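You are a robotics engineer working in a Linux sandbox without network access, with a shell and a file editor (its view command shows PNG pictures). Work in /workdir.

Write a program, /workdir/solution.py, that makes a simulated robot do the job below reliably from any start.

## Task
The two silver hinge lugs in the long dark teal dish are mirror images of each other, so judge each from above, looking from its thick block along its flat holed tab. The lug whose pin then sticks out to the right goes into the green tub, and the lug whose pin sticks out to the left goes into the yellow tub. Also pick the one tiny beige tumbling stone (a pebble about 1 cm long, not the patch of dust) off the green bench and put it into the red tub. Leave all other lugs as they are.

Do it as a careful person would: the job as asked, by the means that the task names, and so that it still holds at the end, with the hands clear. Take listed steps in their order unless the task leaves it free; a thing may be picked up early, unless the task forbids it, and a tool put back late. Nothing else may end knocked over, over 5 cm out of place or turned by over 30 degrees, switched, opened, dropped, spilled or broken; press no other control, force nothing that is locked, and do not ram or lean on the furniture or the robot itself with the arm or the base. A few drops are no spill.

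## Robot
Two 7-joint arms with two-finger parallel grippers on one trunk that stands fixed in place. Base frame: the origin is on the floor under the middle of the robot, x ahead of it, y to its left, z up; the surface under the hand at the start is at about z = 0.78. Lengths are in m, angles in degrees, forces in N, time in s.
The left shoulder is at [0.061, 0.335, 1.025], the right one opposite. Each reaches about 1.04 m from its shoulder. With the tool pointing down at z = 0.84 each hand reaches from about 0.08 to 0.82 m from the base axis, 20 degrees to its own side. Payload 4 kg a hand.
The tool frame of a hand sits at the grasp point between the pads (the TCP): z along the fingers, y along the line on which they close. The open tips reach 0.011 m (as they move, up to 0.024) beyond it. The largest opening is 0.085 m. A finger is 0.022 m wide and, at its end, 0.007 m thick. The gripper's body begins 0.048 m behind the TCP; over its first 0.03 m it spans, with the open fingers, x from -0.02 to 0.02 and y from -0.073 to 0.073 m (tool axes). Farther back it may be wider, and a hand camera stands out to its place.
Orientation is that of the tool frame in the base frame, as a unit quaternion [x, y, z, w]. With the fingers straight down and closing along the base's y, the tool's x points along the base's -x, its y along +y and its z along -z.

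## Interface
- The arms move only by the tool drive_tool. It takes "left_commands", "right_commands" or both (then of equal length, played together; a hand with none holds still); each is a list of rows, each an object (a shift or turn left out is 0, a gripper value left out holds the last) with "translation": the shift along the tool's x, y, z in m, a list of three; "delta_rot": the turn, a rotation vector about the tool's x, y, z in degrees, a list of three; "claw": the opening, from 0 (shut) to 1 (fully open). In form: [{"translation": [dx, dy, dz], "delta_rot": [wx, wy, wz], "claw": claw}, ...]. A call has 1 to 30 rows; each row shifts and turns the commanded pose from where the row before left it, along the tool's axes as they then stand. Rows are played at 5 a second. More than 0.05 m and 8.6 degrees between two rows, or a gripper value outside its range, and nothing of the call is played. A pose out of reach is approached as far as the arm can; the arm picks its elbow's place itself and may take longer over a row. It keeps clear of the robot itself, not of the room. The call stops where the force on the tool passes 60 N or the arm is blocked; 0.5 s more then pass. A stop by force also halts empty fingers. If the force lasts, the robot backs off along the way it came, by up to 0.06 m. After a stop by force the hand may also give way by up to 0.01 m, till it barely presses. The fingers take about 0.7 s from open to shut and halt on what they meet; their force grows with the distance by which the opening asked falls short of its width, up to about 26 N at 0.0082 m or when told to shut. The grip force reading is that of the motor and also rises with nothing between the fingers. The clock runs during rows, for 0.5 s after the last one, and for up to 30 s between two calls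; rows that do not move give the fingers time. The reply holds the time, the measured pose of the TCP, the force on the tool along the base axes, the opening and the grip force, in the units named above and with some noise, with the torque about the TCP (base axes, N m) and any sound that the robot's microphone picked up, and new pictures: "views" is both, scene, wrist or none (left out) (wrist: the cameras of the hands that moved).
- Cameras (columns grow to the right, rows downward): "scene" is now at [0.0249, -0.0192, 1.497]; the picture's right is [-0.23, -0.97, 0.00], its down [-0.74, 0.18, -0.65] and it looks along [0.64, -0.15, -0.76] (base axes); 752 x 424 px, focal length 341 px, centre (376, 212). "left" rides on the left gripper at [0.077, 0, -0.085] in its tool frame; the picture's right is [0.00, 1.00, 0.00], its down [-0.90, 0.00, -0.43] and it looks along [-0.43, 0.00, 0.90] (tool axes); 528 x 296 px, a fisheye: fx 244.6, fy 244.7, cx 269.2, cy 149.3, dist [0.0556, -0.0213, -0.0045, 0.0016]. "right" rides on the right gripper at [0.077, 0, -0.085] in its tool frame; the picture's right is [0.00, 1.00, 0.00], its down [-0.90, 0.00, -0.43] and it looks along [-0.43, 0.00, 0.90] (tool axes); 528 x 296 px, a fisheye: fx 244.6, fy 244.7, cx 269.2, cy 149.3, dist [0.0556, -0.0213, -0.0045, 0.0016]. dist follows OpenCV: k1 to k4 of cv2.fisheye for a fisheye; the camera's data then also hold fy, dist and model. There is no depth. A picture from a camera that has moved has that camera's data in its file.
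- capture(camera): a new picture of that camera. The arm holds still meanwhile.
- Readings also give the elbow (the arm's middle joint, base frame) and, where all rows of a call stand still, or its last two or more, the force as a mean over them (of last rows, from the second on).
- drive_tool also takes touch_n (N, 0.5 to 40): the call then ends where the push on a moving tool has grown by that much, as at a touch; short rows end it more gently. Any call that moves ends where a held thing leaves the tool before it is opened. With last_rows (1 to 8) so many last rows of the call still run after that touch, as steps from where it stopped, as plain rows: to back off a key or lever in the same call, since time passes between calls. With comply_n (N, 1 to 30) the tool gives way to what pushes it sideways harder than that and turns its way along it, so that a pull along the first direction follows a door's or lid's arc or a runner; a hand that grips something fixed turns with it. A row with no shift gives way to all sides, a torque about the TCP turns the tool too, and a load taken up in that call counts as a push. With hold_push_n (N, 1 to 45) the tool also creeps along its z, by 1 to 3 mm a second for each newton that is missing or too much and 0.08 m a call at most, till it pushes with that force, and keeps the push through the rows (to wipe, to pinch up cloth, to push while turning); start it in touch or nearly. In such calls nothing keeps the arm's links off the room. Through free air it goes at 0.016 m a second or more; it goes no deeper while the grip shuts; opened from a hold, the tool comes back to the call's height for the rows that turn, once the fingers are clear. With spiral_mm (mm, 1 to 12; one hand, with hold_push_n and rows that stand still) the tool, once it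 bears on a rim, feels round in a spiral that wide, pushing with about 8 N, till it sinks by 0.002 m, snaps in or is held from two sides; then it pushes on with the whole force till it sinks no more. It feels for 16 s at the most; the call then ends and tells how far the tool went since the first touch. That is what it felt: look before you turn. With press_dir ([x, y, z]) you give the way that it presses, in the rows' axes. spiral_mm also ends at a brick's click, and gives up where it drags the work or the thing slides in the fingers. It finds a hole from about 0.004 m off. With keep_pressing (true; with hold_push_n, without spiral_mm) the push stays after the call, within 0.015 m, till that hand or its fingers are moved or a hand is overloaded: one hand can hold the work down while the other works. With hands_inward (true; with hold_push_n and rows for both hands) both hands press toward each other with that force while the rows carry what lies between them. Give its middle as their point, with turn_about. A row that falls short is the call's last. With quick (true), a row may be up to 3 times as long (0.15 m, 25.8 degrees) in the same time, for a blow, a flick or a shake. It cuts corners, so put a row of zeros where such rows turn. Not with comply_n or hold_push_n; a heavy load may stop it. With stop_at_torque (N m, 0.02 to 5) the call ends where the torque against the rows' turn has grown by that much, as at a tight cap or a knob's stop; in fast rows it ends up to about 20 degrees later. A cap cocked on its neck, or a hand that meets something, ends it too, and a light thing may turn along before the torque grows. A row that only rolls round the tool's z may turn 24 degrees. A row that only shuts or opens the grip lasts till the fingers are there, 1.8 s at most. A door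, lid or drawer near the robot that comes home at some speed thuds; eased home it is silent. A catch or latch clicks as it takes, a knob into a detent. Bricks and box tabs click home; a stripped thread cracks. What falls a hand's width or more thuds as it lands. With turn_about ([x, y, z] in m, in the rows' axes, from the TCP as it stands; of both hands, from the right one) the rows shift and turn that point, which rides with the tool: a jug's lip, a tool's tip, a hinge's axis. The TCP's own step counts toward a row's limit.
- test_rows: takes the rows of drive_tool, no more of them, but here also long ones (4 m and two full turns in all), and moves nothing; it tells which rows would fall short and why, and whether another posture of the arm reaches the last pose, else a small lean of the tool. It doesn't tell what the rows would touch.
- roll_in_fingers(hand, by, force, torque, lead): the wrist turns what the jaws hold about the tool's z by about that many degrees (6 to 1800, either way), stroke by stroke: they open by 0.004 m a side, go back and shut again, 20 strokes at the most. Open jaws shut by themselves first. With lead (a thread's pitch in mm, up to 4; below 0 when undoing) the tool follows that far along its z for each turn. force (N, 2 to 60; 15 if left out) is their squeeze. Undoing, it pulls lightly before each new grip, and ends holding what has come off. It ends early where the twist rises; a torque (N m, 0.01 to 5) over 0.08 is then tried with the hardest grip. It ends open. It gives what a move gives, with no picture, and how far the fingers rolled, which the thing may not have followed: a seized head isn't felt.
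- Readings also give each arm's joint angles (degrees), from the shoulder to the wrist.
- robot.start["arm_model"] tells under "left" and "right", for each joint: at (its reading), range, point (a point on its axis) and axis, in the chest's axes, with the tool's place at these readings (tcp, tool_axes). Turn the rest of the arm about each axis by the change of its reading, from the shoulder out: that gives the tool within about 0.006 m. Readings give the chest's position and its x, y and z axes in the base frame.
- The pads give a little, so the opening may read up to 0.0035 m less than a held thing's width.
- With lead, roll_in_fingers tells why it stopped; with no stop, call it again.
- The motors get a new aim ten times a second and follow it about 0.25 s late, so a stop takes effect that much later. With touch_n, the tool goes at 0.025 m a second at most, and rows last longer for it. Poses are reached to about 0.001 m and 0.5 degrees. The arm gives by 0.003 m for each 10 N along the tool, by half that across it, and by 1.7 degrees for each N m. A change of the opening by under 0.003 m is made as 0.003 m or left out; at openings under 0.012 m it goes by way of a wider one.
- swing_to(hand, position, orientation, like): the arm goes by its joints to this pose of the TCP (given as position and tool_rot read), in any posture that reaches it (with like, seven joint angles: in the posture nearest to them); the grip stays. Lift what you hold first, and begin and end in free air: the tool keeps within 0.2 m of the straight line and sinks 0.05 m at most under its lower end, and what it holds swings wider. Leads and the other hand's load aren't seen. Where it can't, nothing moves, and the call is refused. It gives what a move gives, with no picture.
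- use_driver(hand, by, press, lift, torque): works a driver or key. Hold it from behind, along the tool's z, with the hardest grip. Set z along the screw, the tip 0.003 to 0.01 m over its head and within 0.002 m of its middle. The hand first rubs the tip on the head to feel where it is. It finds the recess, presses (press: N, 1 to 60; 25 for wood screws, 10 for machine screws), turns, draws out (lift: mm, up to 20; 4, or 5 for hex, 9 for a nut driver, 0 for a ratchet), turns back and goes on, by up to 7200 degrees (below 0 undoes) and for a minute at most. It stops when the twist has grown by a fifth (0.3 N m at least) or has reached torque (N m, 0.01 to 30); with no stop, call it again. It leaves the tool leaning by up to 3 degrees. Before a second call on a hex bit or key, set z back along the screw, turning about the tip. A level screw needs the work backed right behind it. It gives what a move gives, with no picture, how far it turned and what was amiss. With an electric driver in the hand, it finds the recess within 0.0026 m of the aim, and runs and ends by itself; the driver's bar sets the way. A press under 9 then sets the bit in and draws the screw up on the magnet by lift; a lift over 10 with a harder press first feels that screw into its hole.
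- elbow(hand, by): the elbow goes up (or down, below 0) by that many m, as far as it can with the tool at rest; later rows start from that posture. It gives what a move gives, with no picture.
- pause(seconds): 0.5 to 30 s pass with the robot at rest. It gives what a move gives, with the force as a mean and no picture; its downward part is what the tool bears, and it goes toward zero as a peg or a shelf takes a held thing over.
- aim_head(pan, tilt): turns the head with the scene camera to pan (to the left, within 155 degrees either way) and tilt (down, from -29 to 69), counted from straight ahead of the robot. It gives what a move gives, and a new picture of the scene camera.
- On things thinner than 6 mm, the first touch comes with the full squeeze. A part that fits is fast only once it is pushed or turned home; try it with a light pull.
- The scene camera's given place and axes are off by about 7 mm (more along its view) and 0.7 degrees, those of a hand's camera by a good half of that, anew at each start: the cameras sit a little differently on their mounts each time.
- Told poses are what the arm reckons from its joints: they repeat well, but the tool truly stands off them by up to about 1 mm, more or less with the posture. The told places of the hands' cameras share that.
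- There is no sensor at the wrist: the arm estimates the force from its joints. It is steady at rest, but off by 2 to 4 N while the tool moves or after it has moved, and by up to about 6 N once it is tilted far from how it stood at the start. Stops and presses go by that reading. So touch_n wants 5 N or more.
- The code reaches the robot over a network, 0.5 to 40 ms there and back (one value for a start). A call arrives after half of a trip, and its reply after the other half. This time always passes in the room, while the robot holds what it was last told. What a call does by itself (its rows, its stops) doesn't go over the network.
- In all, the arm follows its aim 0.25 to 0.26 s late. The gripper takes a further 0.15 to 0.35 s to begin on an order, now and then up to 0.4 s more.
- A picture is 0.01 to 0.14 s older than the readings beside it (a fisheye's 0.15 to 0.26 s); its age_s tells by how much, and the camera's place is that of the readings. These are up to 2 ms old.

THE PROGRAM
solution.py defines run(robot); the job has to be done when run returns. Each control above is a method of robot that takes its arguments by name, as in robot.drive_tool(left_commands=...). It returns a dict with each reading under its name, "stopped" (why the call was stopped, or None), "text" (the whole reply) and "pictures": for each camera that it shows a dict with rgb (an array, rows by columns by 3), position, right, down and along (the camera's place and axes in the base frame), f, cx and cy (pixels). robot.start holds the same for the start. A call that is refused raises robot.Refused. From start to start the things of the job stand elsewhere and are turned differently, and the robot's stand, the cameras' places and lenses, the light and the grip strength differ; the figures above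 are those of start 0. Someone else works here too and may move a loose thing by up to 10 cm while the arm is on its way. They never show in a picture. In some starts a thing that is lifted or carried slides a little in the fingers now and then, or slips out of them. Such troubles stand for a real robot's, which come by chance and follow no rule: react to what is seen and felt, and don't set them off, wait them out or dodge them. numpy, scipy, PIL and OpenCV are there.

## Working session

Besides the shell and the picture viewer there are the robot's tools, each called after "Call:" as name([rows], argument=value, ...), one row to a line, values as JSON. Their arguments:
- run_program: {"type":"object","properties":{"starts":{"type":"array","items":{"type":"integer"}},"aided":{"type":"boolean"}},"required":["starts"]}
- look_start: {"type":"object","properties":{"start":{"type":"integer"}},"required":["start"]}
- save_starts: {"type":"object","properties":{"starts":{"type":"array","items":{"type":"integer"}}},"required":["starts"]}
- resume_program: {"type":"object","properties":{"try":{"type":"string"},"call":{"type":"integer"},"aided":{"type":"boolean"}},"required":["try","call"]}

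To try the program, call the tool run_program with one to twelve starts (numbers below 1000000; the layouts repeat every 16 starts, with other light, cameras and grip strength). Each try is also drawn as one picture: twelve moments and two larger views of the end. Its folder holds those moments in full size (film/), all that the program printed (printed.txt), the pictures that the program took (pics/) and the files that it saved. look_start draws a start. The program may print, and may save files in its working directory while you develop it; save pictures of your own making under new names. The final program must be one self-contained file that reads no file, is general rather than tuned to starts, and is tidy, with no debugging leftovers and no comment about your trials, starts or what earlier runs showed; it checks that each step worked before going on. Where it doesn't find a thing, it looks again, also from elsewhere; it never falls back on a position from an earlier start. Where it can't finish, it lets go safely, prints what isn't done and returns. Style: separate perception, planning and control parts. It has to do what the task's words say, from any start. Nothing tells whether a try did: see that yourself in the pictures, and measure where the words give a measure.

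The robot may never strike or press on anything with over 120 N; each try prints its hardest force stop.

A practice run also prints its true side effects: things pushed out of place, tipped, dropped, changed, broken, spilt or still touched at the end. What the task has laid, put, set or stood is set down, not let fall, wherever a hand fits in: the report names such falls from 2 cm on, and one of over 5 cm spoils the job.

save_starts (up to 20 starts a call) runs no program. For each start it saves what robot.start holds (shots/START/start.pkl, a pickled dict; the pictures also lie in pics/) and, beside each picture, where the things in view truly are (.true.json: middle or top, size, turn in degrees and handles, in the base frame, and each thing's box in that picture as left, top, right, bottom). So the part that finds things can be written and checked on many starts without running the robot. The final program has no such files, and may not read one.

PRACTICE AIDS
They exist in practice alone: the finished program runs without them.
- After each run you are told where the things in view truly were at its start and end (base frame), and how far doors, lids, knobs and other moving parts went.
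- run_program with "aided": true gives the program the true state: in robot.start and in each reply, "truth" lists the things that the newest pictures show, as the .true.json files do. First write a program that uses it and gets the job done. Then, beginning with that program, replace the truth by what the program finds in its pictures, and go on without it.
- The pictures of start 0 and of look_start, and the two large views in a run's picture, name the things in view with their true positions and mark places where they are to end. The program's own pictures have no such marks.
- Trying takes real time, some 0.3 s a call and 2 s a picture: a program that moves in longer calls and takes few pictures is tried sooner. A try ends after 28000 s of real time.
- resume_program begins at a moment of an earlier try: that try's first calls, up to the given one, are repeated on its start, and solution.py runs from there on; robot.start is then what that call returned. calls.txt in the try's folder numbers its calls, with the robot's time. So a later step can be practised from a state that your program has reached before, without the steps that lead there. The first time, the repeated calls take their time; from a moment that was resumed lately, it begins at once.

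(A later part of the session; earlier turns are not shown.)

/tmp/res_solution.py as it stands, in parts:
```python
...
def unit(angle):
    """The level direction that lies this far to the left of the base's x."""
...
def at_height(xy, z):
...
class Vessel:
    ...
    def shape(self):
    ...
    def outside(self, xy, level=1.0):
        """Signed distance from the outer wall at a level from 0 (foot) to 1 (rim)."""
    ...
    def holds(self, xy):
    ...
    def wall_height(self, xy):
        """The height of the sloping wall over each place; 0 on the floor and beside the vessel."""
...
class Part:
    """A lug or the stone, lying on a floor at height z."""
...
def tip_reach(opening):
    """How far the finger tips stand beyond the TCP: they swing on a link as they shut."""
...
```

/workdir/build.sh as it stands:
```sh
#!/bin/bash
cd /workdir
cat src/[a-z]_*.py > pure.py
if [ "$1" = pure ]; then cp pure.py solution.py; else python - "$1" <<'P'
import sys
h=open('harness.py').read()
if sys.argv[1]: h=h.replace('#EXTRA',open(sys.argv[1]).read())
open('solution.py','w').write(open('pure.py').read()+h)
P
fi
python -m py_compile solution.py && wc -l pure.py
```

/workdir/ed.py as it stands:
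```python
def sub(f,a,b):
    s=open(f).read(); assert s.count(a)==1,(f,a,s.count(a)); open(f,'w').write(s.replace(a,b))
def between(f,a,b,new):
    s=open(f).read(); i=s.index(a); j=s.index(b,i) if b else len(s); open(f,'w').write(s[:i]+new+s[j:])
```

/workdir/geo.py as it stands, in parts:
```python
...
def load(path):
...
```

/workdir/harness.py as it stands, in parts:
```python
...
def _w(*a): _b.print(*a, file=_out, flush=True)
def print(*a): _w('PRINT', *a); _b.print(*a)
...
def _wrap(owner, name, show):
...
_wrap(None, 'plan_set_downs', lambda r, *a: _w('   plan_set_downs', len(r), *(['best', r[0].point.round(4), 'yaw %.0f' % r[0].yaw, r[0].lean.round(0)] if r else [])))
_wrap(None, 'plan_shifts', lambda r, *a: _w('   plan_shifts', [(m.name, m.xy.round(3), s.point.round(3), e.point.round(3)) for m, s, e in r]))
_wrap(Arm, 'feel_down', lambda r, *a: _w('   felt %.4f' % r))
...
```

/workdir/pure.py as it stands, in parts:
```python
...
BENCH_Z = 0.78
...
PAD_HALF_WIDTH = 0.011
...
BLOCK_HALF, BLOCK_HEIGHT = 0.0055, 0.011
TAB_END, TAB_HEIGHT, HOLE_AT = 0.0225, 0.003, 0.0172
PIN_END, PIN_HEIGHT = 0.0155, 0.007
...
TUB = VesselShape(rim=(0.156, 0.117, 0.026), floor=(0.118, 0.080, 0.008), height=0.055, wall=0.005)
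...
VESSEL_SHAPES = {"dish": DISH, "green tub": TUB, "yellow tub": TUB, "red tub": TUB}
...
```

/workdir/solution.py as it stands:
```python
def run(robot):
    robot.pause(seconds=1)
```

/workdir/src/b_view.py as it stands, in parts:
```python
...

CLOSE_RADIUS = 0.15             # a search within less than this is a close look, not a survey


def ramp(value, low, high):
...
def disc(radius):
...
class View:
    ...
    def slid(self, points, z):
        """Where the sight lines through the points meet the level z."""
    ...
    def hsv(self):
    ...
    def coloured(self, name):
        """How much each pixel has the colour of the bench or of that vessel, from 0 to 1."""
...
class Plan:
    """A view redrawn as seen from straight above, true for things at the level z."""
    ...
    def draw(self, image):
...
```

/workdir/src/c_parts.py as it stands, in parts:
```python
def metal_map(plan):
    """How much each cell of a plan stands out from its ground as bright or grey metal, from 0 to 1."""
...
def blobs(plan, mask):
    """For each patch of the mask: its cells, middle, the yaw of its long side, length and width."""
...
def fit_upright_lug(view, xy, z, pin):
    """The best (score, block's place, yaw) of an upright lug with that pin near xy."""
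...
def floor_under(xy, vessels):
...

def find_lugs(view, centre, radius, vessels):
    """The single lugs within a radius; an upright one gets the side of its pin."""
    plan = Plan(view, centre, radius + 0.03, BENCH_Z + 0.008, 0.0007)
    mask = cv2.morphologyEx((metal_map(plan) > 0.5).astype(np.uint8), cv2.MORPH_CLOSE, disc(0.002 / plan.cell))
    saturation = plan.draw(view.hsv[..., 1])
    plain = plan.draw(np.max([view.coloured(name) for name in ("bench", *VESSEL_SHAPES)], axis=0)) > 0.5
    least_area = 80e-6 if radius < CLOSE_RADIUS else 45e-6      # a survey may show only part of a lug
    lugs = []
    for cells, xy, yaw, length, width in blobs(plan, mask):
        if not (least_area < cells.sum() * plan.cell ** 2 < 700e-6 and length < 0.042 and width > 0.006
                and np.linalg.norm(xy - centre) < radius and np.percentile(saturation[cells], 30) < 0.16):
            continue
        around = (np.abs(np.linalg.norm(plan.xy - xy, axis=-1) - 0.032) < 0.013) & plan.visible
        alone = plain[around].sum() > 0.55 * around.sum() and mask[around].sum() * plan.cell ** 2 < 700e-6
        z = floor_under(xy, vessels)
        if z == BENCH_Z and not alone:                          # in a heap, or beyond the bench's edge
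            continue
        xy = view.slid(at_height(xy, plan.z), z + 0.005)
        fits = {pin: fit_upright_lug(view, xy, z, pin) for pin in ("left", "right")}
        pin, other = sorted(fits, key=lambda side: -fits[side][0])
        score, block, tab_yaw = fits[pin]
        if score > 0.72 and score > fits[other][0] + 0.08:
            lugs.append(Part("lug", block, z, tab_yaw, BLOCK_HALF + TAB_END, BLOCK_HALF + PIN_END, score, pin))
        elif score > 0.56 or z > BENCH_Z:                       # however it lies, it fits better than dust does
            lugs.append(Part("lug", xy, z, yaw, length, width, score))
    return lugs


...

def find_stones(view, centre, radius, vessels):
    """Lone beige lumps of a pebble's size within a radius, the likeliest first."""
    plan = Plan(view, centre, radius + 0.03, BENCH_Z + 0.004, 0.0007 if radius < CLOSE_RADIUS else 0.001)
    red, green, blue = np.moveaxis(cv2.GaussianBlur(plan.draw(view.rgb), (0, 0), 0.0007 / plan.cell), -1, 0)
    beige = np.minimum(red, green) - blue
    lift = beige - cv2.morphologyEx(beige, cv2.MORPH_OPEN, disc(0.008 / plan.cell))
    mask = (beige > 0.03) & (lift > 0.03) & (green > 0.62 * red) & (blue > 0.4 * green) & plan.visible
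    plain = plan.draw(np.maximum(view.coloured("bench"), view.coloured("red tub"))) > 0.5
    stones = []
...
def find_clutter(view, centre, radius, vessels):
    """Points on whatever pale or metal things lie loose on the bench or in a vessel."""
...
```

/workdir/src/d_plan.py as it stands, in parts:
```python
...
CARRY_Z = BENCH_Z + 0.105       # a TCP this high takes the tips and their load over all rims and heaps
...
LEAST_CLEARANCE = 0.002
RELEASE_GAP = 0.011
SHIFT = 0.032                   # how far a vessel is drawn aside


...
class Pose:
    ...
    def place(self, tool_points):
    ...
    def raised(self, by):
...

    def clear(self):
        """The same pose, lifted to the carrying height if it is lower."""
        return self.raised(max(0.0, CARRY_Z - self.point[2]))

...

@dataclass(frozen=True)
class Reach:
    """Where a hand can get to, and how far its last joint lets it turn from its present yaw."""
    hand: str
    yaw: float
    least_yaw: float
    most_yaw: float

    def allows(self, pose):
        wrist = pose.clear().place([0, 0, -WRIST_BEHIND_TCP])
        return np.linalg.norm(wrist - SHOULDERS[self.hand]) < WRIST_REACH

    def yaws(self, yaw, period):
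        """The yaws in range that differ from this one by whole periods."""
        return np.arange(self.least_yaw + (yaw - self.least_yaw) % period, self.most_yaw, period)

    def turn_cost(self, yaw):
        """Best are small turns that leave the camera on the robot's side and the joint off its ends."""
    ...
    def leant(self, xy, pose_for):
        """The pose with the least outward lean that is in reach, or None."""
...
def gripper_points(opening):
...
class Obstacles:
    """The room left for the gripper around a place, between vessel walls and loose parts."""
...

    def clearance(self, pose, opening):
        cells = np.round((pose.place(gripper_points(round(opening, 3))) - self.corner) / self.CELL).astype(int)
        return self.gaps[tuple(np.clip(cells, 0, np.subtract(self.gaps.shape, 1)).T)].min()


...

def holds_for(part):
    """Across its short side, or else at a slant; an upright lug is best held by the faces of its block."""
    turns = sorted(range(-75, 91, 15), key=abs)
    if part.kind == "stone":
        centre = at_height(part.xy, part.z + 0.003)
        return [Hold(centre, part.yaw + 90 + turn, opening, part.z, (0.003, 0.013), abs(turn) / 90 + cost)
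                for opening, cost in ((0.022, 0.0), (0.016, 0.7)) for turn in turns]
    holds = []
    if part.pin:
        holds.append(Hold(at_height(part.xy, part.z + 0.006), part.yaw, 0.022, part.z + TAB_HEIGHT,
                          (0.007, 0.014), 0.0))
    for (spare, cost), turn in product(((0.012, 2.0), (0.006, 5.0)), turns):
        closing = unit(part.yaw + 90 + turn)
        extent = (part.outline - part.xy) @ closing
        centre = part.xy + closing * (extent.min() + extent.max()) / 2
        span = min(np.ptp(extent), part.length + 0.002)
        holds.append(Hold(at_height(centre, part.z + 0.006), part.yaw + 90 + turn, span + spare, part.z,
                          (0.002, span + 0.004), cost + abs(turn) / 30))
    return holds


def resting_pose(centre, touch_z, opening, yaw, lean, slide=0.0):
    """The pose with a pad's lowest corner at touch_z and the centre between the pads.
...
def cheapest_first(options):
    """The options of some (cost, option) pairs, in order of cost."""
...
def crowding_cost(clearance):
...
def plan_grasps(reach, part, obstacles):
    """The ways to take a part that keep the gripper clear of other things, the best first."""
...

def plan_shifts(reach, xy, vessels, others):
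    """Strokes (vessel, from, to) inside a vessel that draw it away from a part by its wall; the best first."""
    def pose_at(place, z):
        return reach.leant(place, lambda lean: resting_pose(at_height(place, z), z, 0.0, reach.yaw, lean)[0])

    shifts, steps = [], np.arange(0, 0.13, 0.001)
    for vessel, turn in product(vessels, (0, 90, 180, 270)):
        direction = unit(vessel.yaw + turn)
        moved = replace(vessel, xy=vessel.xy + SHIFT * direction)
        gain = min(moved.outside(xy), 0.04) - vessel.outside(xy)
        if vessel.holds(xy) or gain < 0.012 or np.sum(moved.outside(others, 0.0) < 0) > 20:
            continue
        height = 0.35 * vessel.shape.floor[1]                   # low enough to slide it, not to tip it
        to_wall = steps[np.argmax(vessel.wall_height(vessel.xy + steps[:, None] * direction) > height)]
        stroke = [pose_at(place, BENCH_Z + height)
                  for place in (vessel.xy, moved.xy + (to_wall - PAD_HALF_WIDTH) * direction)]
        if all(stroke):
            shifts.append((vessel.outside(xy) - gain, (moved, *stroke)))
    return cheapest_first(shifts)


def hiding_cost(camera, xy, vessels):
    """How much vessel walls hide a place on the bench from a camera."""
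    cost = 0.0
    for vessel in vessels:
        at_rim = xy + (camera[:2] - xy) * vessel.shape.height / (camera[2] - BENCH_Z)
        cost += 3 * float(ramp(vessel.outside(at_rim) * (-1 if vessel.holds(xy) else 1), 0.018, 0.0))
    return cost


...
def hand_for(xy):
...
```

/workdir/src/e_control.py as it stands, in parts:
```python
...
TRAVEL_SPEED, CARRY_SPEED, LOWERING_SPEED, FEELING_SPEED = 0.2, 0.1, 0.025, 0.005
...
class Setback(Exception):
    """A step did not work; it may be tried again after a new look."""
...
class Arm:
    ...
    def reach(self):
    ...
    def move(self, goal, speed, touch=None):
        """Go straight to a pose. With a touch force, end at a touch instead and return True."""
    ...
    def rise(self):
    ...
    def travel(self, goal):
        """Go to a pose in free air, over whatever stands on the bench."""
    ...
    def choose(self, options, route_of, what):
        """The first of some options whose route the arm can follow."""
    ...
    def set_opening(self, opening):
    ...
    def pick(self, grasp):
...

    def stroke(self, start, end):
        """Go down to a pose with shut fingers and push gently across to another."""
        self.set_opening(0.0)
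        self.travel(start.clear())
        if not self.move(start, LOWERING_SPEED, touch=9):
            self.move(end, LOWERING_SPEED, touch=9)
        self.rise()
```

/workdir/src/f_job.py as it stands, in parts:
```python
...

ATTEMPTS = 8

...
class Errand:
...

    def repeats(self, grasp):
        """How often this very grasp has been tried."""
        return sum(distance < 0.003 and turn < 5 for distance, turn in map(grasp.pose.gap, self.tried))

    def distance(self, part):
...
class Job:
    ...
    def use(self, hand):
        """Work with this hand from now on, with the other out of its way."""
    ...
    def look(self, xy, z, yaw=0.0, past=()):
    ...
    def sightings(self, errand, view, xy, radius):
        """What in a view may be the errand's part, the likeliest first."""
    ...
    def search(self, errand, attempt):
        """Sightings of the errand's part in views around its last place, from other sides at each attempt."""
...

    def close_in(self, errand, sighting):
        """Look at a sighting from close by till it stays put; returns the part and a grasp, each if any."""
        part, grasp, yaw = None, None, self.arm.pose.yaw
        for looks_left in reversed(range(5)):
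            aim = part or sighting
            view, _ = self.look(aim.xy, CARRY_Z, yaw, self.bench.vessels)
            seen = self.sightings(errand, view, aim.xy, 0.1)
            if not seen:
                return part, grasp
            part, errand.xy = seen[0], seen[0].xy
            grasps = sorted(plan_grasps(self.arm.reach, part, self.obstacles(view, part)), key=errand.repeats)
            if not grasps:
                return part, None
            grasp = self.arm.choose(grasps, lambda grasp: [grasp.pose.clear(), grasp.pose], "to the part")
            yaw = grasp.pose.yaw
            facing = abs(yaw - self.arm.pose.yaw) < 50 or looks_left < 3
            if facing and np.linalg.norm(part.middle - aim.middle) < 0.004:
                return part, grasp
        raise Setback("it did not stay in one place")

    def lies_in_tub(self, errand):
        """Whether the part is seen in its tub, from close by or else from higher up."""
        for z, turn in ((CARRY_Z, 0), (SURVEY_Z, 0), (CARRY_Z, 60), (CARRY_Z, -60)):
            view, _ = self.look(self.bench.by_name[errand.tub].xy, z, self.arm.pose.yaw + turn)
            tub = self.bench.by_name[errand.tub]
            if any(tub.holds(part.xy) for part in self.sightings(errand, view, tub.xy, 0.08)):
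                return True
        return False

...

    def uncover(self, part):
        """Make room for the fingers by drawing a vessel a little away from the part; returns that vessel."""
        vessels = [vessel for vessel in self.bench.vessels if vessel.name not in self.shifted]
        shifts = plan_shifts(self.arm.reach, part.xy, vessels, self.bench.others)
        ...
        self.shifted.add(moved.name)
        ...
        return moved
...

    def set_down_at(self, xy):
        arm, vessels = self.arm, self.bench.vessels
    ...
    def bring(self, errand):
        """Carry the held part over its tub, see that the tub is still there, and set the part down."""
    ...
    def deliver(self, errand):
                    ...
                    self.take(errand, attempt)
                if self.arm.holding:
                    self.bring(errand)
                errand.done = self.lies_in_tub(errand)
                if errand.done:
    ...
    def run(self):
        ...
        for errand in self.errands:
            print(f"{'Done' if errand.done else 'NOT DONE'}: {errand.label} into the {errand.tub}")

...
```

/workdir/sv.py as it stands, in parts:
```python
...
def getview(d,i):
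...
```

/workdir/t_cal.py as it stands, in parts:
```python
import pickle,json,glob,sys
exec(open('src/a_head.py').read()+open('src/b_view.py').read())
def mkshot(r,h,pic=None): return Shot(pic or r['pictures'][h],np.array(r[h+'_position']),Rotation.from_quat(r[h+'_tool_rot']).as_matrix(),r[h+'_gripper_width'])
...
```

```bash
cd /workdir && cp -r src /tmp/src_bak_$(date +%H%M) && python - <<'E'
from ed import *
c='src/c_parts.py'
between(c,'def find_lugs(','def find_stones(','''def lug_blobs(plan, mask, vessels):
    """The patches of the mask; one in a vessel that is as long as two lugs is cut in half."""
    for cells, xy, yaw, length, width in blobs(plan, mask):
        if LONGEST_LUG <= length < 0.065 and floor_under(xy, vessels) > BENCH_Z:
            ahead = (plan.xy - xy) @ unit(yaw) > 0
            yield from blobs(plan, cells & ahead)
            yield from blobs(plan, cells & ~ahead)
        else:
            yield cells, xy, yaw, length, width


def find_bright_lugs(view, centre, radius, vessels):
    """The single lugs within a radius that show as metal; an upright one gets the side of its pin."""
    plan = Plan(view, centre, radius + 0.03, BENCH_Z + 0.008, 0.0007)
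    mask = cv2.morphologyEx((metal_map(plan) > 0.5).astype(np.uint8), cv2.MORPH_CLOSE, disc(0.002 / plan.cell))
    saturation = plan.draw(view.hsv[..., 1])
    plain = plan.draw(np.max([view.coloured(name) for name in ("bench", *VESSEL_SHAPES)], axis=0)) > 0.5
    least_area = 80e-6 if radius < CLOSE_RADIUS else 45e-6      # a survey may show only part of a lug
    lugs = []
    for cells, xy, yaw, length, width in lug_blobs(plan, mask, vessels):
        if not (least_area < cells.sum() * plan.cell ** 2 < 700e-6 and length < LONGEST_LUG and width > 0.006
                and np.linalg.norm(xy - centre) < radius and np.percentile(saturation[cells], 30) < 0.16):
            continue
        around = (np.abs(np.linalg.norm(plan.xy - xy, axis=-1) - 0.032) < 0.013) & plan.visible
        alone = plain[around].sum() > 0.55 * around.sum() and mask[around].sum() * plan.cell ** 2 < 700e-6
        z = floor_under(xy, vessels)
        if z == BENCH_Z and not alone:                          # in a heap, or beyond the bench's edge
            continue
        xy = view.slid(at_height(xy, plan.z), z + 0.005)
        fits = {pin: fit_upright_lug(view, xy, z, pin) for pin in ("left", "right")}
        pin, other = sorted(fits, key=lambda side: -fits[side][0])
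        score, block, tab_yaw = fits[pin]
        if score > 0.72 and score > fits[other][0] + 0.08:
            lugs.append(Part("lug", block, z, tab_yaw, BLOCK_HALF + TAB_END, BLOCK_HALF + PIN_END, score, pin))
        elif score > 0.56 or z > BENCH_Z:                       # however it lies, it fits better than dust does
            lugs.append(Part("lug", xy, z, yaw, length, width, score))
    return lugs


def find_dull_lug(view, tub):
    """A lug that lies so as to mirror its tub, or None: it is a dull patch with sharper detail than a shadow's."""
    plan = Plan(view, tub.xy, 0.1, tub.floor_z + 0.005, 0.001)
    rgb = cv2.GaussianBlur(plan.draw(view.rgb), (0, 0), 0.0007 / plan.cell)
    chroma = cv2.GaussianBlur(np.ptp(rgb, axis=2), (0, 0), 0.0013 / plan.cell)
    dullness = 1 - chroma / (cv2.morphologyEx(chroma, cv2.MORPH_CLOSE, disc(0.018 / plan.cell)) + 0.01)
    high, low = (cv2.morphologyEx(rgb, kind, disc(0.004 / plan.cell)) for kind in (cv2.MORPH_CLOSE, cv2.MORPH_OPEN))
    detail = (high - low).max(axis=2) / (high.max(axis=2) + 0.02)
    at_rim = view.slid(at_height(plan.xy, plan.z), tub.rim_z)
    floor = (tub.outside(plan.xy, 0.0) < 0.002) & (tub.outside(at_rim) < -0.014)
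    floor &= ndimage.binary_erosion(plan.visible, iterations=4)
    lugs = [Part("lug", xy, tub.floor_z, yaw, length, width,
                 np.percentile(dullness[cells], 80) * np.percentile(detail[cells], 95))
            for cells, xy, yaw, length, width in blobs(plan, floor & (dullness > 0.25))
            if cells.sum() * plan.cell ** 2 > 100e-6 and length < LONGEST_LUG + 0.003 and width > 0.010]
    return max((lug for lug in lugs if lug.score > 0.065), key=lambda lug: lug.score, default=None)


def find_lugs(view, centre, radius, vessels):
    """The single lugs within a radius."""
    lugs = find_bright_lugs(view, centre, radius, vessels)
    for tub in vessels:
        if tub.shape is TUB and tub.doubt < 0.012 and not any(tub.holds(lug.xy) for lug in lugs):
            lug = find_dull_lug(view, tub)
            if lug and np.linalg.norm(lug.xy - centre) < radius:
                lugs.append(lug)
    return lugs


''')
sub('src/b_view.py','''is a close look, not a survey
''','''is a close look, not a survey
LONGEST_LUG = 0.042             # the most that one lug spans in a picture, with its glare
''')

d='src/d_plan.py'
sub(d,'''SHIFT = 0.032                   # how far a vessel is drawn aside
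''','''STROKE = 0.032                  # how far a part or a vessel is drawn aside
''')
sub(d,'''    def clear(self):
''','''    def shifted(self, step):
        return replace(self, point=self.point + at_height(step, 0.0))

    def clear(self):
''')
sub(d,'''    def clearance(self, pose, opening):
        cells = np.round((pose.place(gripper_points(round(opening, 3))) - self.corner) / self.CELL).astype(int)
        return self.gaps[tuple(np.clip(cells, 0, np.subtract(self.gaps.shape, 1)).T)].min()
''','''    def room(self, points):
        cells = np.round((points - self.corner) / self.CELL).astype(int)
        return self.gaps[tuple(np.clip(cells, 0, np.subtract(self.gaps.shape, 1)).T)]

    def clearance(self, pose, opening):
        return self.room(pose.place(gripper_points(round(opening, 3)))).min()
''')
sub(d,'''def holds_for(part):
''','''@dataclass(frozen=True)
class Stroke:
    """A level step of the shut fingers, from a pose or from the top of what lies there."""
    pose: Pose
    step: np.ndarray
    leeway: float = 0.0         # how far above the pose that top may be
    vessel: Vessel = None       # the vessel that is drawn aside, as it will stand then

    @property
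    def route(self):
        return [self.pose.clear(), self.pose, self.pose.shifted(self.step)]


def holds_for(part):
''')
between(d,'def plan_shifts(','def hiding_cost(','''def plan_drags(reach, part, obstacles):
    """Strokes that draw a part by its top into the open, with the tips off the floor; the best first."""
    top = at_height(part.middle, part.z + 0.008)
    step = max((STROKE * unit(angle) for angle in range(0, 360, 10)),
               key=lambda step: obstacles.room(top + at_height(step, 0.0)))
    if obstacles.room(top + at_height(step, 0.0)) < obstacles.room(top) + 0.004:
        return []
    drags = []
    for yaw, lean, ahead in product(reach.yaws(reach.yaw, 15), product(range(-24, 25, 8), repeat=2), (0.0, 0.15)):
        pose, _ = resting_pose(top + at_height(ahead * step, 0.0), top[2], 0.0, yaw, np.array(lean, float))
        if reach.allows(pose) and reach.allows(pose.shifted(step)):
            clearance = min(obstacles.clearance(pose.shifted(share * step), 0.0) for share in (0.0, 0.5, 1.0))
            if clearance > LEAST_CLEARANCE:
                cost = crowding_cost(clearance + 0.004) + reach.turn_cost(yaw) + np.hypot(*lean) / 10 + 10 * ahead
                drags.append((cost, Stroke(pose.raised(-0.0055), step, leeway=0.024)))
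    return cheapest_first(drags)


def plan_shifts(reach, xy, vessels, others):
    """Strokes inside a vessel that draw it away from a part by its wall; the best first."""
    shifts, steps = [], np.arange(0, 0.13, 0.001)
    for vessel, turn in product(vessels, (0, 90, 180, 270)):
        direction = unit(vessel.yaw + turn)
        moved = replace(vessel, xy=vessel.xy + STROKE * direction, doubt=STROKE)
        gain = min(moved.outside(xy), 0.04) - vessel.outside(xy)
        if vessel.holds(xy) or gain < 0.012 or np.sum(moved.outside(others, 0.0) < 0) > 20:
            continue
        height = 0.35 * vessel.shape.floor[1]                   # low enough to slide it, not to tip it
        to_wall = steps[np.argmax(vessel.wall_height(vessel.xy + steps[:, None] * direction) > height)]
        step = (to_wall - PAD_HALF_WIDTH + STROKE) * direction
        end = at_height(vessel.xy + step, BENCH_Z + height)
        pose = reach.leant(end[:2], lambda lean: resting_pose(end, end[2], 0.0, reach.yaw, lean)[0])
        if pose:
            shifts.append((vessel.outside(xy) - gain, Stroke(pose.shifted(-step), step, vessel=moved)))
    return cheapest_first(shifts)


''')

e='src/e_control.py'
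between(e,'    def stroke(self',None,'''    def stroke(self, stroke):
        """Go down with shut fingers, press lightly on what they meet there, and move gently across."""
        self.set_opening(0.0)
        self.travel(stroke.pose.clear())
        if self.move(stroke.pose.raised(stroke.leeway), LOWERING_SPEED, touch=9):
            raise Setback("a finger met something on the way down")
        if stroke.leeway and self.move(stroke.pose, FEELING_SPEED, touch=5):
            self.move(self.pose.raised(-min(0.0015, self.pose.point[2] - stroke.pose.point[2])), FEELING_SPEED)
        self.move(self.pose.shifted(stroke.step), LOWERING_SPEED, touch=9)
        self.rise()


''')

f='src/f_job.py'
sub(f,'ATTEMPTS = 8','ATTEMPTS = 10')
sub(f,'''    def repeats(self, grasp):
        """How often this very grasp has been tried."""
        return sum(distance < 0.003 and turn < 5 for distance, turn in map(grasp.pose.gap, self.tried))
''','''    def repeats(self, way):
        """How often this very grasp or stroke has been tried."""
        return sum(distance < 0.003 and turn < 5 for distance, turn in map(way.pose.gap, self.tried))
''')
between(f,'    def close_in(','    def lies_in_tub(','''    def close_in(self, errand, sighting):
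        """Look at a sighting from close by till it stays put; returns the part, its obstacles and a grasp."""
        part, obstacles, grasp, yaw = None, None, None, self.arm.pose.yaw
        for looks_left in reversed(range(5)):
            aim = part or sighting
            view, _ = self.look(aim.xy, CARRY_Z, yaw, self.bench.vessels)
            seen = self.sightings(errand, view, aim.xy, 0.1)
            if not seen:
                return part, obstacles, grasp
            part, errand.xy, obstacles = seen[0], seen[0].xy, self.obstacles(view, seen[0])
            grasps = sorted(plan_grasps(self.arm.reach, part, obstacles), key=errand.repeats)
            if not grasps:
                return part, obstacles, None
            grasp = self.arm.choose(grasps, lambda grasp: [grasp.pose.clear(), grasp.pose], "to the part")
            yaw = grasp.pose.yaw
            facing = abs(yaw - self.arm.pose.yaw) < 50 or looks_left < 3
            if facing and np.linalg.norm(part.middle - aim.middle) < 0.004:
                return part, obstacles, grasp
        raise Setback("it did not stay in one place")

''')
between(f,'    def uncover(','    def set_down_at(','''    def make_room(self, errand, part, obstacles):
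        """Draw a part into the open, or else a vessel away from it; returns the name of what was drawn."""
        vessels = [vessel for vessel in self.bench.vessels if vessel.name not in self.shifted]
        strokes = (plan_drags(self.arm.reach, part, obstacles)[:3]
                   + plan_shifts(self.arm.reach, part.xy, vessels, self.bench.others))
        stroke = self.arm.choose(sorted(strokes, key=errand.repeats), lambda stroke: stroke.route, "to the part")
        errand.tried.append(stroke.pose)
        self.arm.stroke(stroke)
        if stroke.vessel is None:
            errand.xy = part.xy + stroke.step
            return part.kind
        self.shifted.add(stroke.vessel.name)
        self.bench.by_name[stroke.vessel.name] = stroke.vessel
        return stroke.vessel.name

    def take(self, errand, attempt):
        """Find the part, wherever it lies by now, and pick it up."""
        for sighting in self.search(errand, attempt):
            self.use(hand_for((sighting.xy + self.bench.by_name[errand.tub].xy) / 2))
            part, obstacles, grasp = self.close_in(errand, sighting)
            if grasp:
                errand.tried.append(grasp.pose)
                self.arm.pick(grasp)
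                return
            if part:
                drawn = self.make_room(errand, part, obstacles)
                raise Setback(f"the fingers had no room, so the {drawn} was drawn aside")
        raise Setback("it was not found")

''')
sub(f,'''                if self.arm.holding:
                    self.bring(errand)
''','''                self.bring(errand)
''')
sub(f,'''{errand.label} into the {errand.tub}")''','''set {errand.label} down in the {errand.tub}")''')
sub('harness.py',"""[(m.name, m.xy.round(3), s.point.round(3), e.point.round(3)) for m, s, e in r]))""","""[(s.vessel.name, s.pose.point.round(3), s.step.round(3)) for s in r]))
_wrap(None, 'plan_drags', lambda r, *a: _w('   plan_drags', len(r), [(s.pose.point.round(3), round(s.pose.yaw), s.pose.lean, s.step.round(3), round(a[-1].clearance(s.pose.raised(0.0055), 0.0), 4)) for s in r[:1]]))""")
E
./build.sh && cat > /tmp/g.py <<'E'
import sys,time
sys.path.insert(0,'/workdir')
from sv import *
C=pickle.load(open('/tmp/cases.pkl','rb'))+[('021_start211',10,np.array([.806,-.286]),'yellow tub'),('021_start211',12,np.array([.806,-.286]),'yellow tub')]
for d,i,c,tub in C:
    V,ves,v=getview('runs/'+d,i);T=[x for x in ves if x.name==tub][0]
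    P=find_lugs(V,c,0.05,ves)
    if not P: print(d,i,'none',T.doubt);continue
    P=P[0]
    cl=find_clutter(V,P.xy,0.12,ves);cl=cl[np.linalg.norm(cl-P.middle,axis=1)>P.length/2+0.007]
    O=Obstacles(P.xy,ves,cl);R=Reach('right',0,-170,170);t=time.time()
    D=plan_drags(R,P,O);t=time.time()-t
    print(d,i,'err %.0f %.0fx%.0f s%.2f'%(np.linalg.norm(P.middle-c)*1e3,P.length*1e3,P.width*1e3,P.score),'grasps',len(plan_grasps(R,P,O)),'drags',len(D),'%.1fs'%t,[(round(s.pose.yaw),s.pose.lean.tolist(),s.step.round(3).tolist(),round(float(O.clearance(s.pose.raised(.0055),0))*1e3),round(np.linalg.norm(s.pose.place([0,0,tip_reach(0)])[:2]-c)*1e3)) for s in D[:1]])
E
python /tmp/g.py
```

```text
1407 pure.py
015_start32 19 err 9 40x31 s0.08 grasps 0 drags 236 0.5s [(60, [16.0, 8.0], [-0.03, -0.011], 6, 7)]
015_start32 24 err 8 36x27 s0.12 grasps 0 drags 249 0.5s [(60, [24.0, 0.0], [-0.032, -0.006], 8, 6)]
015_start35 49 err 7 22x15 s0.09 grasps 0 drags 0 0.7s []
015_start35 53 none 0.005264792677245332
015_start35 54 none 0.004813659286721995
015_start35 55 err 3 30x22 s0.16 grasps 0 drags 2 0.6s [(-30, [8.0, -8.0], [0.032, 0.006], 3, 4)]
016_start58 14 err 5 27x10 s0.58 grasps 2 drags 188 0.5s [(0, [16.0, -8.0], [-0.028, 0.016], 11, 4)]
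016_start58 15 err 11 43x33 s0.29 grasps 0 drags 232 0.5s [(15, [24.0, -8.0], [-0.028, 0.016], 7, 9)]
016_start58 20 err 3 23x12 s0.53 grasps 0 drags 195 0.5s [(15, [16.0, -8.0], [-0.025, 0.021], 8, 2)]
016_start58 26 err 10 38x22 s0.19 grasps 0 drags 187 0.5s [(15, [16.0, -16.0], [-0.028, 0.016], 6, 9)]
016_start62 13 err 3 26x14 s0.66 grasps 0 drags 116 0.5s [(15, [24.0, 16.0], [-0.025, -0.021], 7, 4)]
016_start62 14 err 3 25x13 s0.55 grasps 0 drags 94 0.5s [(0, [16.0, 8.0], [-0.025, -0.021], 6, 3)]
020_start70 13 err 7 29x17 s0.66 grasps 0 drags 161 0.6s [(-15, [8.0, 8.0], [-0.011, -0.03], 6, 7)]
020_start70 14 err 7 30x15 s0.64 grasps 0 drags 144 0.6s [(0, [8.0, 8.0], [-0.011, -0.03], 7, 7)]
020_start70 15 err 1 23x16 s0.63 grasps 0 drags 136 0.6s [(-60, [8.0, 0.0], [-0.006, -0.032], 6, 1)]
021_start211 13 err 3 27x15 s0.67 grasps 0 drags 215 0.5s [(-15, [16.0, 0.0], [-0.032, -0.006], 9, 4)]
021_start211 14 err 3 27x16 s0.67 grasps 0 drags 226 0.5s [(-30, [16.0, 0.0], [-0.032, -0.006], 10, 3)]
021_start211 10 err 4 34x21 s0.26 grasps 0 drags 226 0.5s [(-15, [16.0, 8.0], [-0.032, -0.006], 7, 3)]
021_start211 12 err 5 38x27 s0.20 grasps 0 drags 232 0.5s [(-30, [16.0, 8.0], [-0.032, -0.006], 8, 4)]
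```

```bash
cd /workdir && python /tmp/mkres.py 021_start211 9 1 0.736 -0.30 && ./build.sh x_res.py
```

```text
1407 pure.py
```

Call:
resume_program(try="021_start211", call=58, aided=true)

```text
start 211: the program ran to its end; ended at 182 s after 83 calls; force stops 0; side effects: mirrored hinge lug was let fall 4 cm into its place; picture: runs/024_start211/film.png
truly, at the start (base frame, m): hinge lug middle [0.605, -0.22, 0.792], turned -90.0 degrees; good tub middle [0.77, -0.08, 0.807], turned -90.0 degrees; mirrored hinge lug middle [0.615, -0.28, 0.792], turned -90.0 degrees; mirror tub middle [0.766, -0.304, 0.807], turned -127.0 degrees; scrap tub middle [0.575, 0.22, 0.807], turned -90.0 degrees; dark teal weighing dish middle [0.61, -0.24, 0.802], turned -90.0 degrees; hinge lug middle [0.69, 0.087, 0.808], turned 80.0 degrees; hinge lug middle [0.679, 0.13, 0.793], turned -19.0 degrees; hinge lug middle [0.675, 0.148, 0.798], turned -35.0 degrees; hinge lug middle [0.689, 0.118, 0.8], turned 131.0 degrees; hinge lug middle [0.688, 0.061, 0.808], turned 158.0 degrees; hinge lug middle [0.676, 0.16, 0.788], turned -56.0 degrees; hinge lug middle [0.68, 0.076, 0.781], turned 114.0 degrees; hinge lug middle [0.694, 0.064, 0.802], turned 34.0 degrees; hinge lug middle [0.686, 0.118, 0.79], turned -140.0 degrees; hinge lug middle [0.712, 0.095, 0.803], turned 97.0 degrees
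truly, at the end (base frame, m): hinge lug middle [0.761, -0.09, 0.792], turned -93.0 degrees; good tub middle [0.77, -0.08, 0.807], turned -90.0 degrees; mirrored hinge lug middle [0.756, -0.305, 0.798], turned 82.0 degrees; mirror tub middle [0.766, -0.304, 0.807], turned -127.0 degrees; scrap tub middle [0.575, 0.22, 0.807], turned -90.0 degrees; hinge lug middle [0.603, 0.441, 0.799], turned -160.0 degrees; hinge lug middle [0.58, 0.438, 0.788], turned 67.0 degrees; hinge lug middle [0.584, 0.447, 0.792], turned -84.0 degrees; hinge lug middle [0.588, 0.433, 0.794], turned 135.0 degrees; hinge lug middle [0.591, 0.471, 0.794], turned 119.0 degrees; hinge lug middle [0.617, 0.457, 0.807], turned 88.0 degrees; hinge lug middle [0.574, 0.518, 0.788], turned -108.0 degrees; hinge lug middle [0.615, 0.428, 0.79], turned -74.0 degrees; hinge lug middle [0.627, 0.448, 0.793], turned 38.0 degrees; hinge lug middle [0.599, 0.527, 0.79], turned 64.0 degrees; hinge lug middle [0.618, 0.495, 0.79], turned 89.0 degrees
truly, parts that move: reset key slides from 0 (shut) to 5 (open) mm: -0 at the start, -0 to -0 on the way, -0 at the end; count key slides from 0 (shut) to 5 (open) mm: -0 at the start, -0 to -0 on the way, -0 at the end
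left lug: the fingers had no room, so the lug was drawn aside
left lug: the fingers had no room, so the lug was drawn aside
left lug: the fingers had no room, so the lug was drawn aside
Done: set left lug down in the yellow tub
```

```bash
cd /workdir && cut -c1-175 runs/024_start211/out.txt | sed 's/stopped in row/row/; s/(right hand): the force.*//' | head -120; python - <<'E'
import pickle
for i,v in enumerate(pickle.load(open('runs/024_start211/log.pkl','rb'))):
    print(i,[(t['centre'],t['yaw'],t['tilt'],t['size']) for t in v['truth'] if t['name'] in('mirrored hinge lug',)])
E
```

```text
  drive r 5 None t 71.8 [0.7267, -0.3085, 0.9904] w 0.0 F [-0.4, -0.8, -0.5] j7 149.1  
  drive r 1 None t 73.0 [0.7268, -0.3084, 0.99] w 0.022 F [0.0, -0.4, -0.1] j7 149.1  
VIEW 0 [ 0.736 -0.3  ] yaw -15 lean 9 gre (0.766 -0.081) 92 f0.88 d11 | yel (0.761 -0.305) 54 f0.89 d5
   found lug (0.8078 -0.2829 0.784) yaw 175 35x23 s0.24 None
  drive r 6 None t 75.7 [0.8045, -0.2914, 0.8845] w 0.022 F [0.4, 0.0, -0.6] j7 148.2  
VIEW 1 [ 0.808 -0.283] yaw -15 lean 15 gre (0.770 -0.081) 90 f0.64 d29 | yel (0.765 -0.305) 55 f0.91 d5
   found lug (0.8082 -0.2832 0.784) yaw 177 27x16 s0.63 None
   plan_grasps 0
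   plan_drags 237 [(array([ 0.801, -0.283,  0.813]), -30, array([16.,  0.]), array([-0.032, -0.006]), np.float64(0.0087))]
   plan_shifts []
  drive r 1 None t 78.9 [0.8045, -0.2913, 0.8849] w 0.0 F [0.4, 0.3, -0.7] j7 148.2  
  drive r 5 None t 80.5 [0.8004, -0.2836, 0.8855] w 0.0 F [1.5, 0.6, -0.2] j7 131.8  
  drive r 10 9 t 83.0 [0.8002, -0.2827, 0.8357] w 0.0 F [1.3, 1.4, -0.6] j7 129.7  
  drive r 1 9 t 83.8 [0.8005, -0.2825, 0.838] w 0.0 F [2.2, 1.3, -1.1] j7 129.8  
  drive r 25 5 t 86.7 [0.8013, -0.2835, 0.8299] w 0.0 F [0.2, 0.3, 0.4] j7 129.7 row 12 
  drive r 4 None t 88.0 [0.8013, -0.2835, 0.8299] w 0.0 F [0.3, 0.4, 1.1] j7 129.7  
  drive r 7 9 t 90.0 [0.7694, -0.2903, 0.8281] w 0.0 F [1.6, 0.0, -1.2] j7 126.4  
  drive r 1 9 t 90.7 [0.7696, -0.2882, 0.8294] w 0.0 F [1.3, -0.2, -1.5] j7 126.4  
  drive r 5 None t 92.2 [0.7703, -0.2881, 0.8859] w 0.0 F [1.5, -0.6, -0.3] j7 128.7  
PRINT left lug: the fingers had no room, so the lug was drawn aside
  drive r 5 None t 93.8 [0.7556, -0.2985, 0.9898] w 0.0 F [1.1, -1.7, -0.4] j7 150.4  
  drive r 1 None t 95.0 [0.7558, -0.2982, 0.9898] w 0.022 F [0.5, -0.5, -0.5] j7 150.3  
VIEW 2 [ 0.777 -0.289] yaw -15 lean 12 gre (0.767 -0.082) 89 f0.86 d10 | yel (0.762 -0.305) 53 f0.87 d4
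   found lug (0.7647 -0.0853 0.784) yaw -97 28x21 s0.91 right | lug (0.8114 -0.2837 0.784) yaw -168 35x27 s0.30 None
  drive r 5 None t 97.5 [0.8079, -0.2923, 0.8845] w 0.022 F [0.2, -0.4, -1.2] j7 149.3  
VIEW 3 [ 0.811 -0.284] yaw -15 lean 15 gre (0.770 -0.081) 90 f0.60 d31 | yel (0.765 -0.305) 54 f0.92 d5
   found lug (0.8103 -0.2828 0.784) yaw -174 27x15 s0.61 None
   plan_grasps 0
   plan_drags 249 [(array([ 0.803, -0.283,  0.813]), -30, array([16.,  0.]), array([-0.032, -0.006]), np.float64(0.0075))]
   plan_shifts []
  drive r 1 None t 100.8 [0.8079, -0.2923, 0.8848] w 0.0 F [0.2, -0.5, -1.1] j7 149.3  
  drive r 6 None t 102.5 [0.8024, -0.2865, 0.8855] w 0.0 F [0.8, -0.7, -0.8] j7 136.9  
  drive r 10 9 t 105.0 [0.8029, -0.2859, 0.8363] w 0.0 F [-0.4, 0.3, 1.3] j7 136.3  
  drive r 24 5 t 108.6 [0.8033, -0.2866, 0.8289] w 0.0 F [-0.4, -0.4, 1.8] j7 136.5 row 15 
  drive r 4 None t 109.9 [0.8032, -0.2865, 0.8287] w 0.0 F [-0.6, -1.0, 2.9] j7 136.4  
  drive r 7 9 t 111.9 [0.7703, -0.2925, 0.8277] w 0.0 F [0.6, -0.8, -0.4] j7 134.0  
  drive r 1 9 t 112.6 [0.7723, -0.2921, 0.8285] w 0.0 F [0.1, 0.0, -0.7] j7 134.2  
  drive r 5 None t 114.2 [0.7716, -0.292, 0.885] w 0.0 F [-0.2, -1.3, -1.9] j7 135.2  
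PRINT left lug: the fingers had no room, so the lug was drawn aside
  drive r 6 None t 116.0 [0.7581, -0.2974, 0.9902] w 0.0 F [1.0, 0.2, -1.0] j7 150.5  
  drive r 1 None t 117.3 [0.7581, -0.2974, 0.9902] w 0.022 F [1.1, 0.2, -1.1] j7 150.5  
VIEW 4 [ 0.779 -0.288] yaw -15 lean 12 gre (0.766 -0.081) 90 f0.86 d10 | yel (0.762 -0.305) 53 f0.88 d4
   found lug (0.7647 -0.0853 0.784) yaw -97 28x21 s0.91 right | lug (0.8113 -0.2843 0.784) yaw -173 39x25 s0.22 None
  drive r 5 None t 119.8 [0.8081, -0.2929, 0.8846] w 0.022 F [1.4, 0.2, -0.8] j7 149.5  
VIEW 5 [ 0.811 -0.284] yaw -15 lean 15 gre (0.770 -0.082) 90 f0.60 d31 | yel (0.765 -0.305) 55 f0.91 d5
   found lug (0.8094 -0.2841 0.784) yaw -177 27x16 s0.62 None
   plan_grasps 0
   plan_drags 243 [(array([ 0.802, -0.284,  0.813]), -30, array([16.,  0.]), array([-0.032, -0.006]), np.float64(0.0087))]
   plan_shifts []
  drive r 1 None t 123.3 [0.8081, -0.2927, 0.8849] w 0.0 F [1.4, 0.0, -0.7] j7 149.5  
  drive r 7 None t 125.2 [0.8014, -0.2843, 0.8849] w 0.0 F [1.7, 0.5, -1.1] j7 118.6  
  drive r 10 9 t 127.8 [0.8019, -0.2836, 0.836] w 0.0 F [1.6, 0.2, 0.6] j7 116.9  
  drive r 23 5 t 130.9 [0.8021, -0.2842, 0.829] w 0.0 F [1.0, -0.2, 1.6] j7 117.0 row 13 
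  drive r 4 None t 132.2 [0.8021, -0.2844, 0.8288] w 0.0 F [0.4, -0.8, 2.8] j7 116.9  
  drive r 7 9 t 134.1 [0.7708, -0.2894, 0.8271] w 0.0 F [1.4, -0.4, -0.1] j7 114.0  
  drive r 1 9 t 134.9 [0.7704, -0.2897, 0.8291] w 0.0 F [0.7, -0.3, -0.5] j7 114.1  
  drive r 5 None t 136.4 [0.7697, -0.2896, 0.8846] w 0.0 F [0.5, 0.9, -1.2] j7 116.0  
PRINT left lug: the fingers had no room, so the lug was drawn aside
  drive r 7 None t 138.4 [0.7576, -0.2987, 0.9903] w 0.0 F [-0.1, 0.7, -0.5] j7 150.7  
  drive r 1 None t 139.6 [0.7576, -0.2987, 0.9903] w 0.022 F [-0.2, 0.8, -0.5] j7 150.7  
VIEW 6 [ 0.778 -0.29 ] yaw -15 lean 12 gre (0.767 -0.082) 89 f0.86 d10 | yel (0.763 -0.305) 53 f0.88 d4
   found lug (0.6352 -0.4208 0.780) yaw 89 39x30 s0.56 None | lug (0.7649 -0.0854 0.784) yaw -95 28x21 s0.91 right | lug (0.7961 -0.2854 0.784) yaw -160 23x12 s0.55 None
  drive r 5 None t 142.2 [0.7983, -0.2934, 0.8845] w 0.022 F [0.9, 0.2, 0.0] j7 150.7  
VIEW 7 [ 0.796 -0.285] yaw -15 lean 12 gre (0.769 -0.081) 90 f0.70 d25 | yel (0.764 -0.305) 55 f0.92 d4
   found lug (0.7957 -0.2863 0.784) yaw -167 31x14 s0.59 None
   plan_grasps 71 best [ 0.7881 -0.288   0.8102] yaw 13 [20.  5.] open 0.026 cost 9.03 clear 0.005
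  drive r 1 None t 144.9 [0.798, -0.2935, 0.8843] w 0.0258 F [0.6, 0.2, 0.3] j7 150.8  
  drive r 8 None t 147.1 [0.7885, -0.2873, 0.886] w 0.0258 F [1.0, -0.3, -0.6] j7 170.3  
  drive r 14 9 t 150.4 [0.788, -0.2879, 0.8167] w 0.0258 F [0.4, -0.4, -0.6] j7 167.5  
  drive r 14 5 t 153.3 [0.7886, -0.2881, 0.8098] w 0.0258 F [0.3, -0.2, 0.4] j7 168.0 row 12 
   felt -0.0004
  drive r 3 None t 154.4 [0.7884, -0.288, 0.8109] w 0.0258 F [0.2, 0.1, -0.9] j7 168.0  
  drive r 1 None t 155.6 [0.7884, -0.288, 0.8114] w 0.0167 F [0.3, -0.2, 0.2] j7 168.0  
  drive r 6 None t 157.3 [0.7871, -0.2882, 0.8844] w 0.0167 F [0.3, -1.3, -1.1] j7 170.7  
   plan_set_downs 64 best [ 0.7618 -0.3048  0.81  ] yaw -47 [6. 0.]
  drive r 13 None t 160.7 [0.7625, -0.3045, 0.8849] w 0.0167 F [0.5, -1.4, -0.4] j7 121.4  
VIEW 8 [ 0.764 -0.305] yaw -47 lean 6 yel (0.761 -0.303) 53 f0.92 d5
   plan_set_downs 68 best [ 0.7591 -0.3027  0.81  ] yaw -47 [6. 0.]
  drive r 3 None t 162.4 [0.7593, -0.3025, 0.885] w 0.0167 F [1.7, -0.9, -0.2] j7 121.0  
  drive r 13 9 t 165.6 [0.7588, -0.3031, 0.822] w 0.0167 F [1.8, -1.4, 0.2] j7 119.5  
  drive r 20 5 t 167.8 [0.7589, -0.3031, 0.8192] w 0.0027 F [0.8, -1.0, 0.5] j7 119.5 row 9 
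  drive r 3 None t 169.0 [0.7589, -0.3029, 0.8229] w 0.0027 F [1.3, -1.2, -1.3] j7 119.5  
  drive r 20 5 t 171.2 [0.7589, -0.303, 0.8191] w 0.0027 F [0.3, -2.3, -0.3] j7 119.5 row 8 
   felt 0.0091
  drive r 3 None t 172.4 [0.7589, -0.3029, 0.8191] w 0.0027 F [0.4, -2.3, -0.6] j7 119.5  
  drive r 1 None t 173.5 [0.7589, -0.3029, 0.8192] w 0.0141 F [0.4, -2.1, -0.8] j7 119.0  
  drive r 6 None t 175.2 [0.7581, -0.3033, 0.8852] w 0.0141 F [0.9, -0.5, -1.3] j7 120.6  
  drive r 3 None t 176.4 [0.7672, -0.3209, 0.8853] w 0.0141 F [0.8, -1.2, -0.1] j7 123.0  
  drive r 1 None t 177.6 [0.7672, -0.3209, 0.8852] w 0.022 F [0.9, -1.2, 0.1] j7 123.0  
VIEW 9 [ 0.761 -0.303] yaw -48 lean 6 yel (0.762 -0.304) 53 f0.91 d4
   found lug (0.7582 -0.3098 0.784) yaw 154 28x15 s0.62 None
  drive r 12 None t 181.1 [0.4208, -0.4217, 1.0498] w 0.022 F [1.2, 0.4, -1.6] j7 141.9  
  drive r 3 None t 182.2 [0.4203, -0.4204, 1.0496] w 0.022 F [0.8, -0.5, -0.7] j7 141.0  
PRINT Done: set left lug down in the yellow tub
0 [([0.806, -0.286, 0.794], -25.0, 90, [0.028, 0.021, 0.016])]
1 [([0.806, -0.286, 0.794], -25.0, 90, [0.028, 0.021, 0.016])]
2 [([0.81, -0.286, 0.794], -16.0, 90, [0.028, 0.021, 0.016])]
3 [([0.81, -0.286, 0.794], -16.0, 90, [0.028, 0.021, 0.016])]
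4 [([0.808, -0.287, 0.794], -20.0, 90, [0.028, 0.021, 0.016])]
5 [([0.808, -0.287, 0.794], -20.0, 90, [0.028, 0.021, 0.016])]
6 [([0.79, -0.284, 0.798], 121.0, 90, [0.028, 0.021, 0.016])]
7 [([0.79, -0.284, 0.798], 121.0, 90, [0.028, 0.021, 0.016])]
8 [([0.762, -0.303, 0.871], -69.0, 94, [0.028, 0.021, 0.016])]
9 [([0.756, -0.305, 0.798], 82.0, 90, [0.028, 0.021, 0.016])]
```

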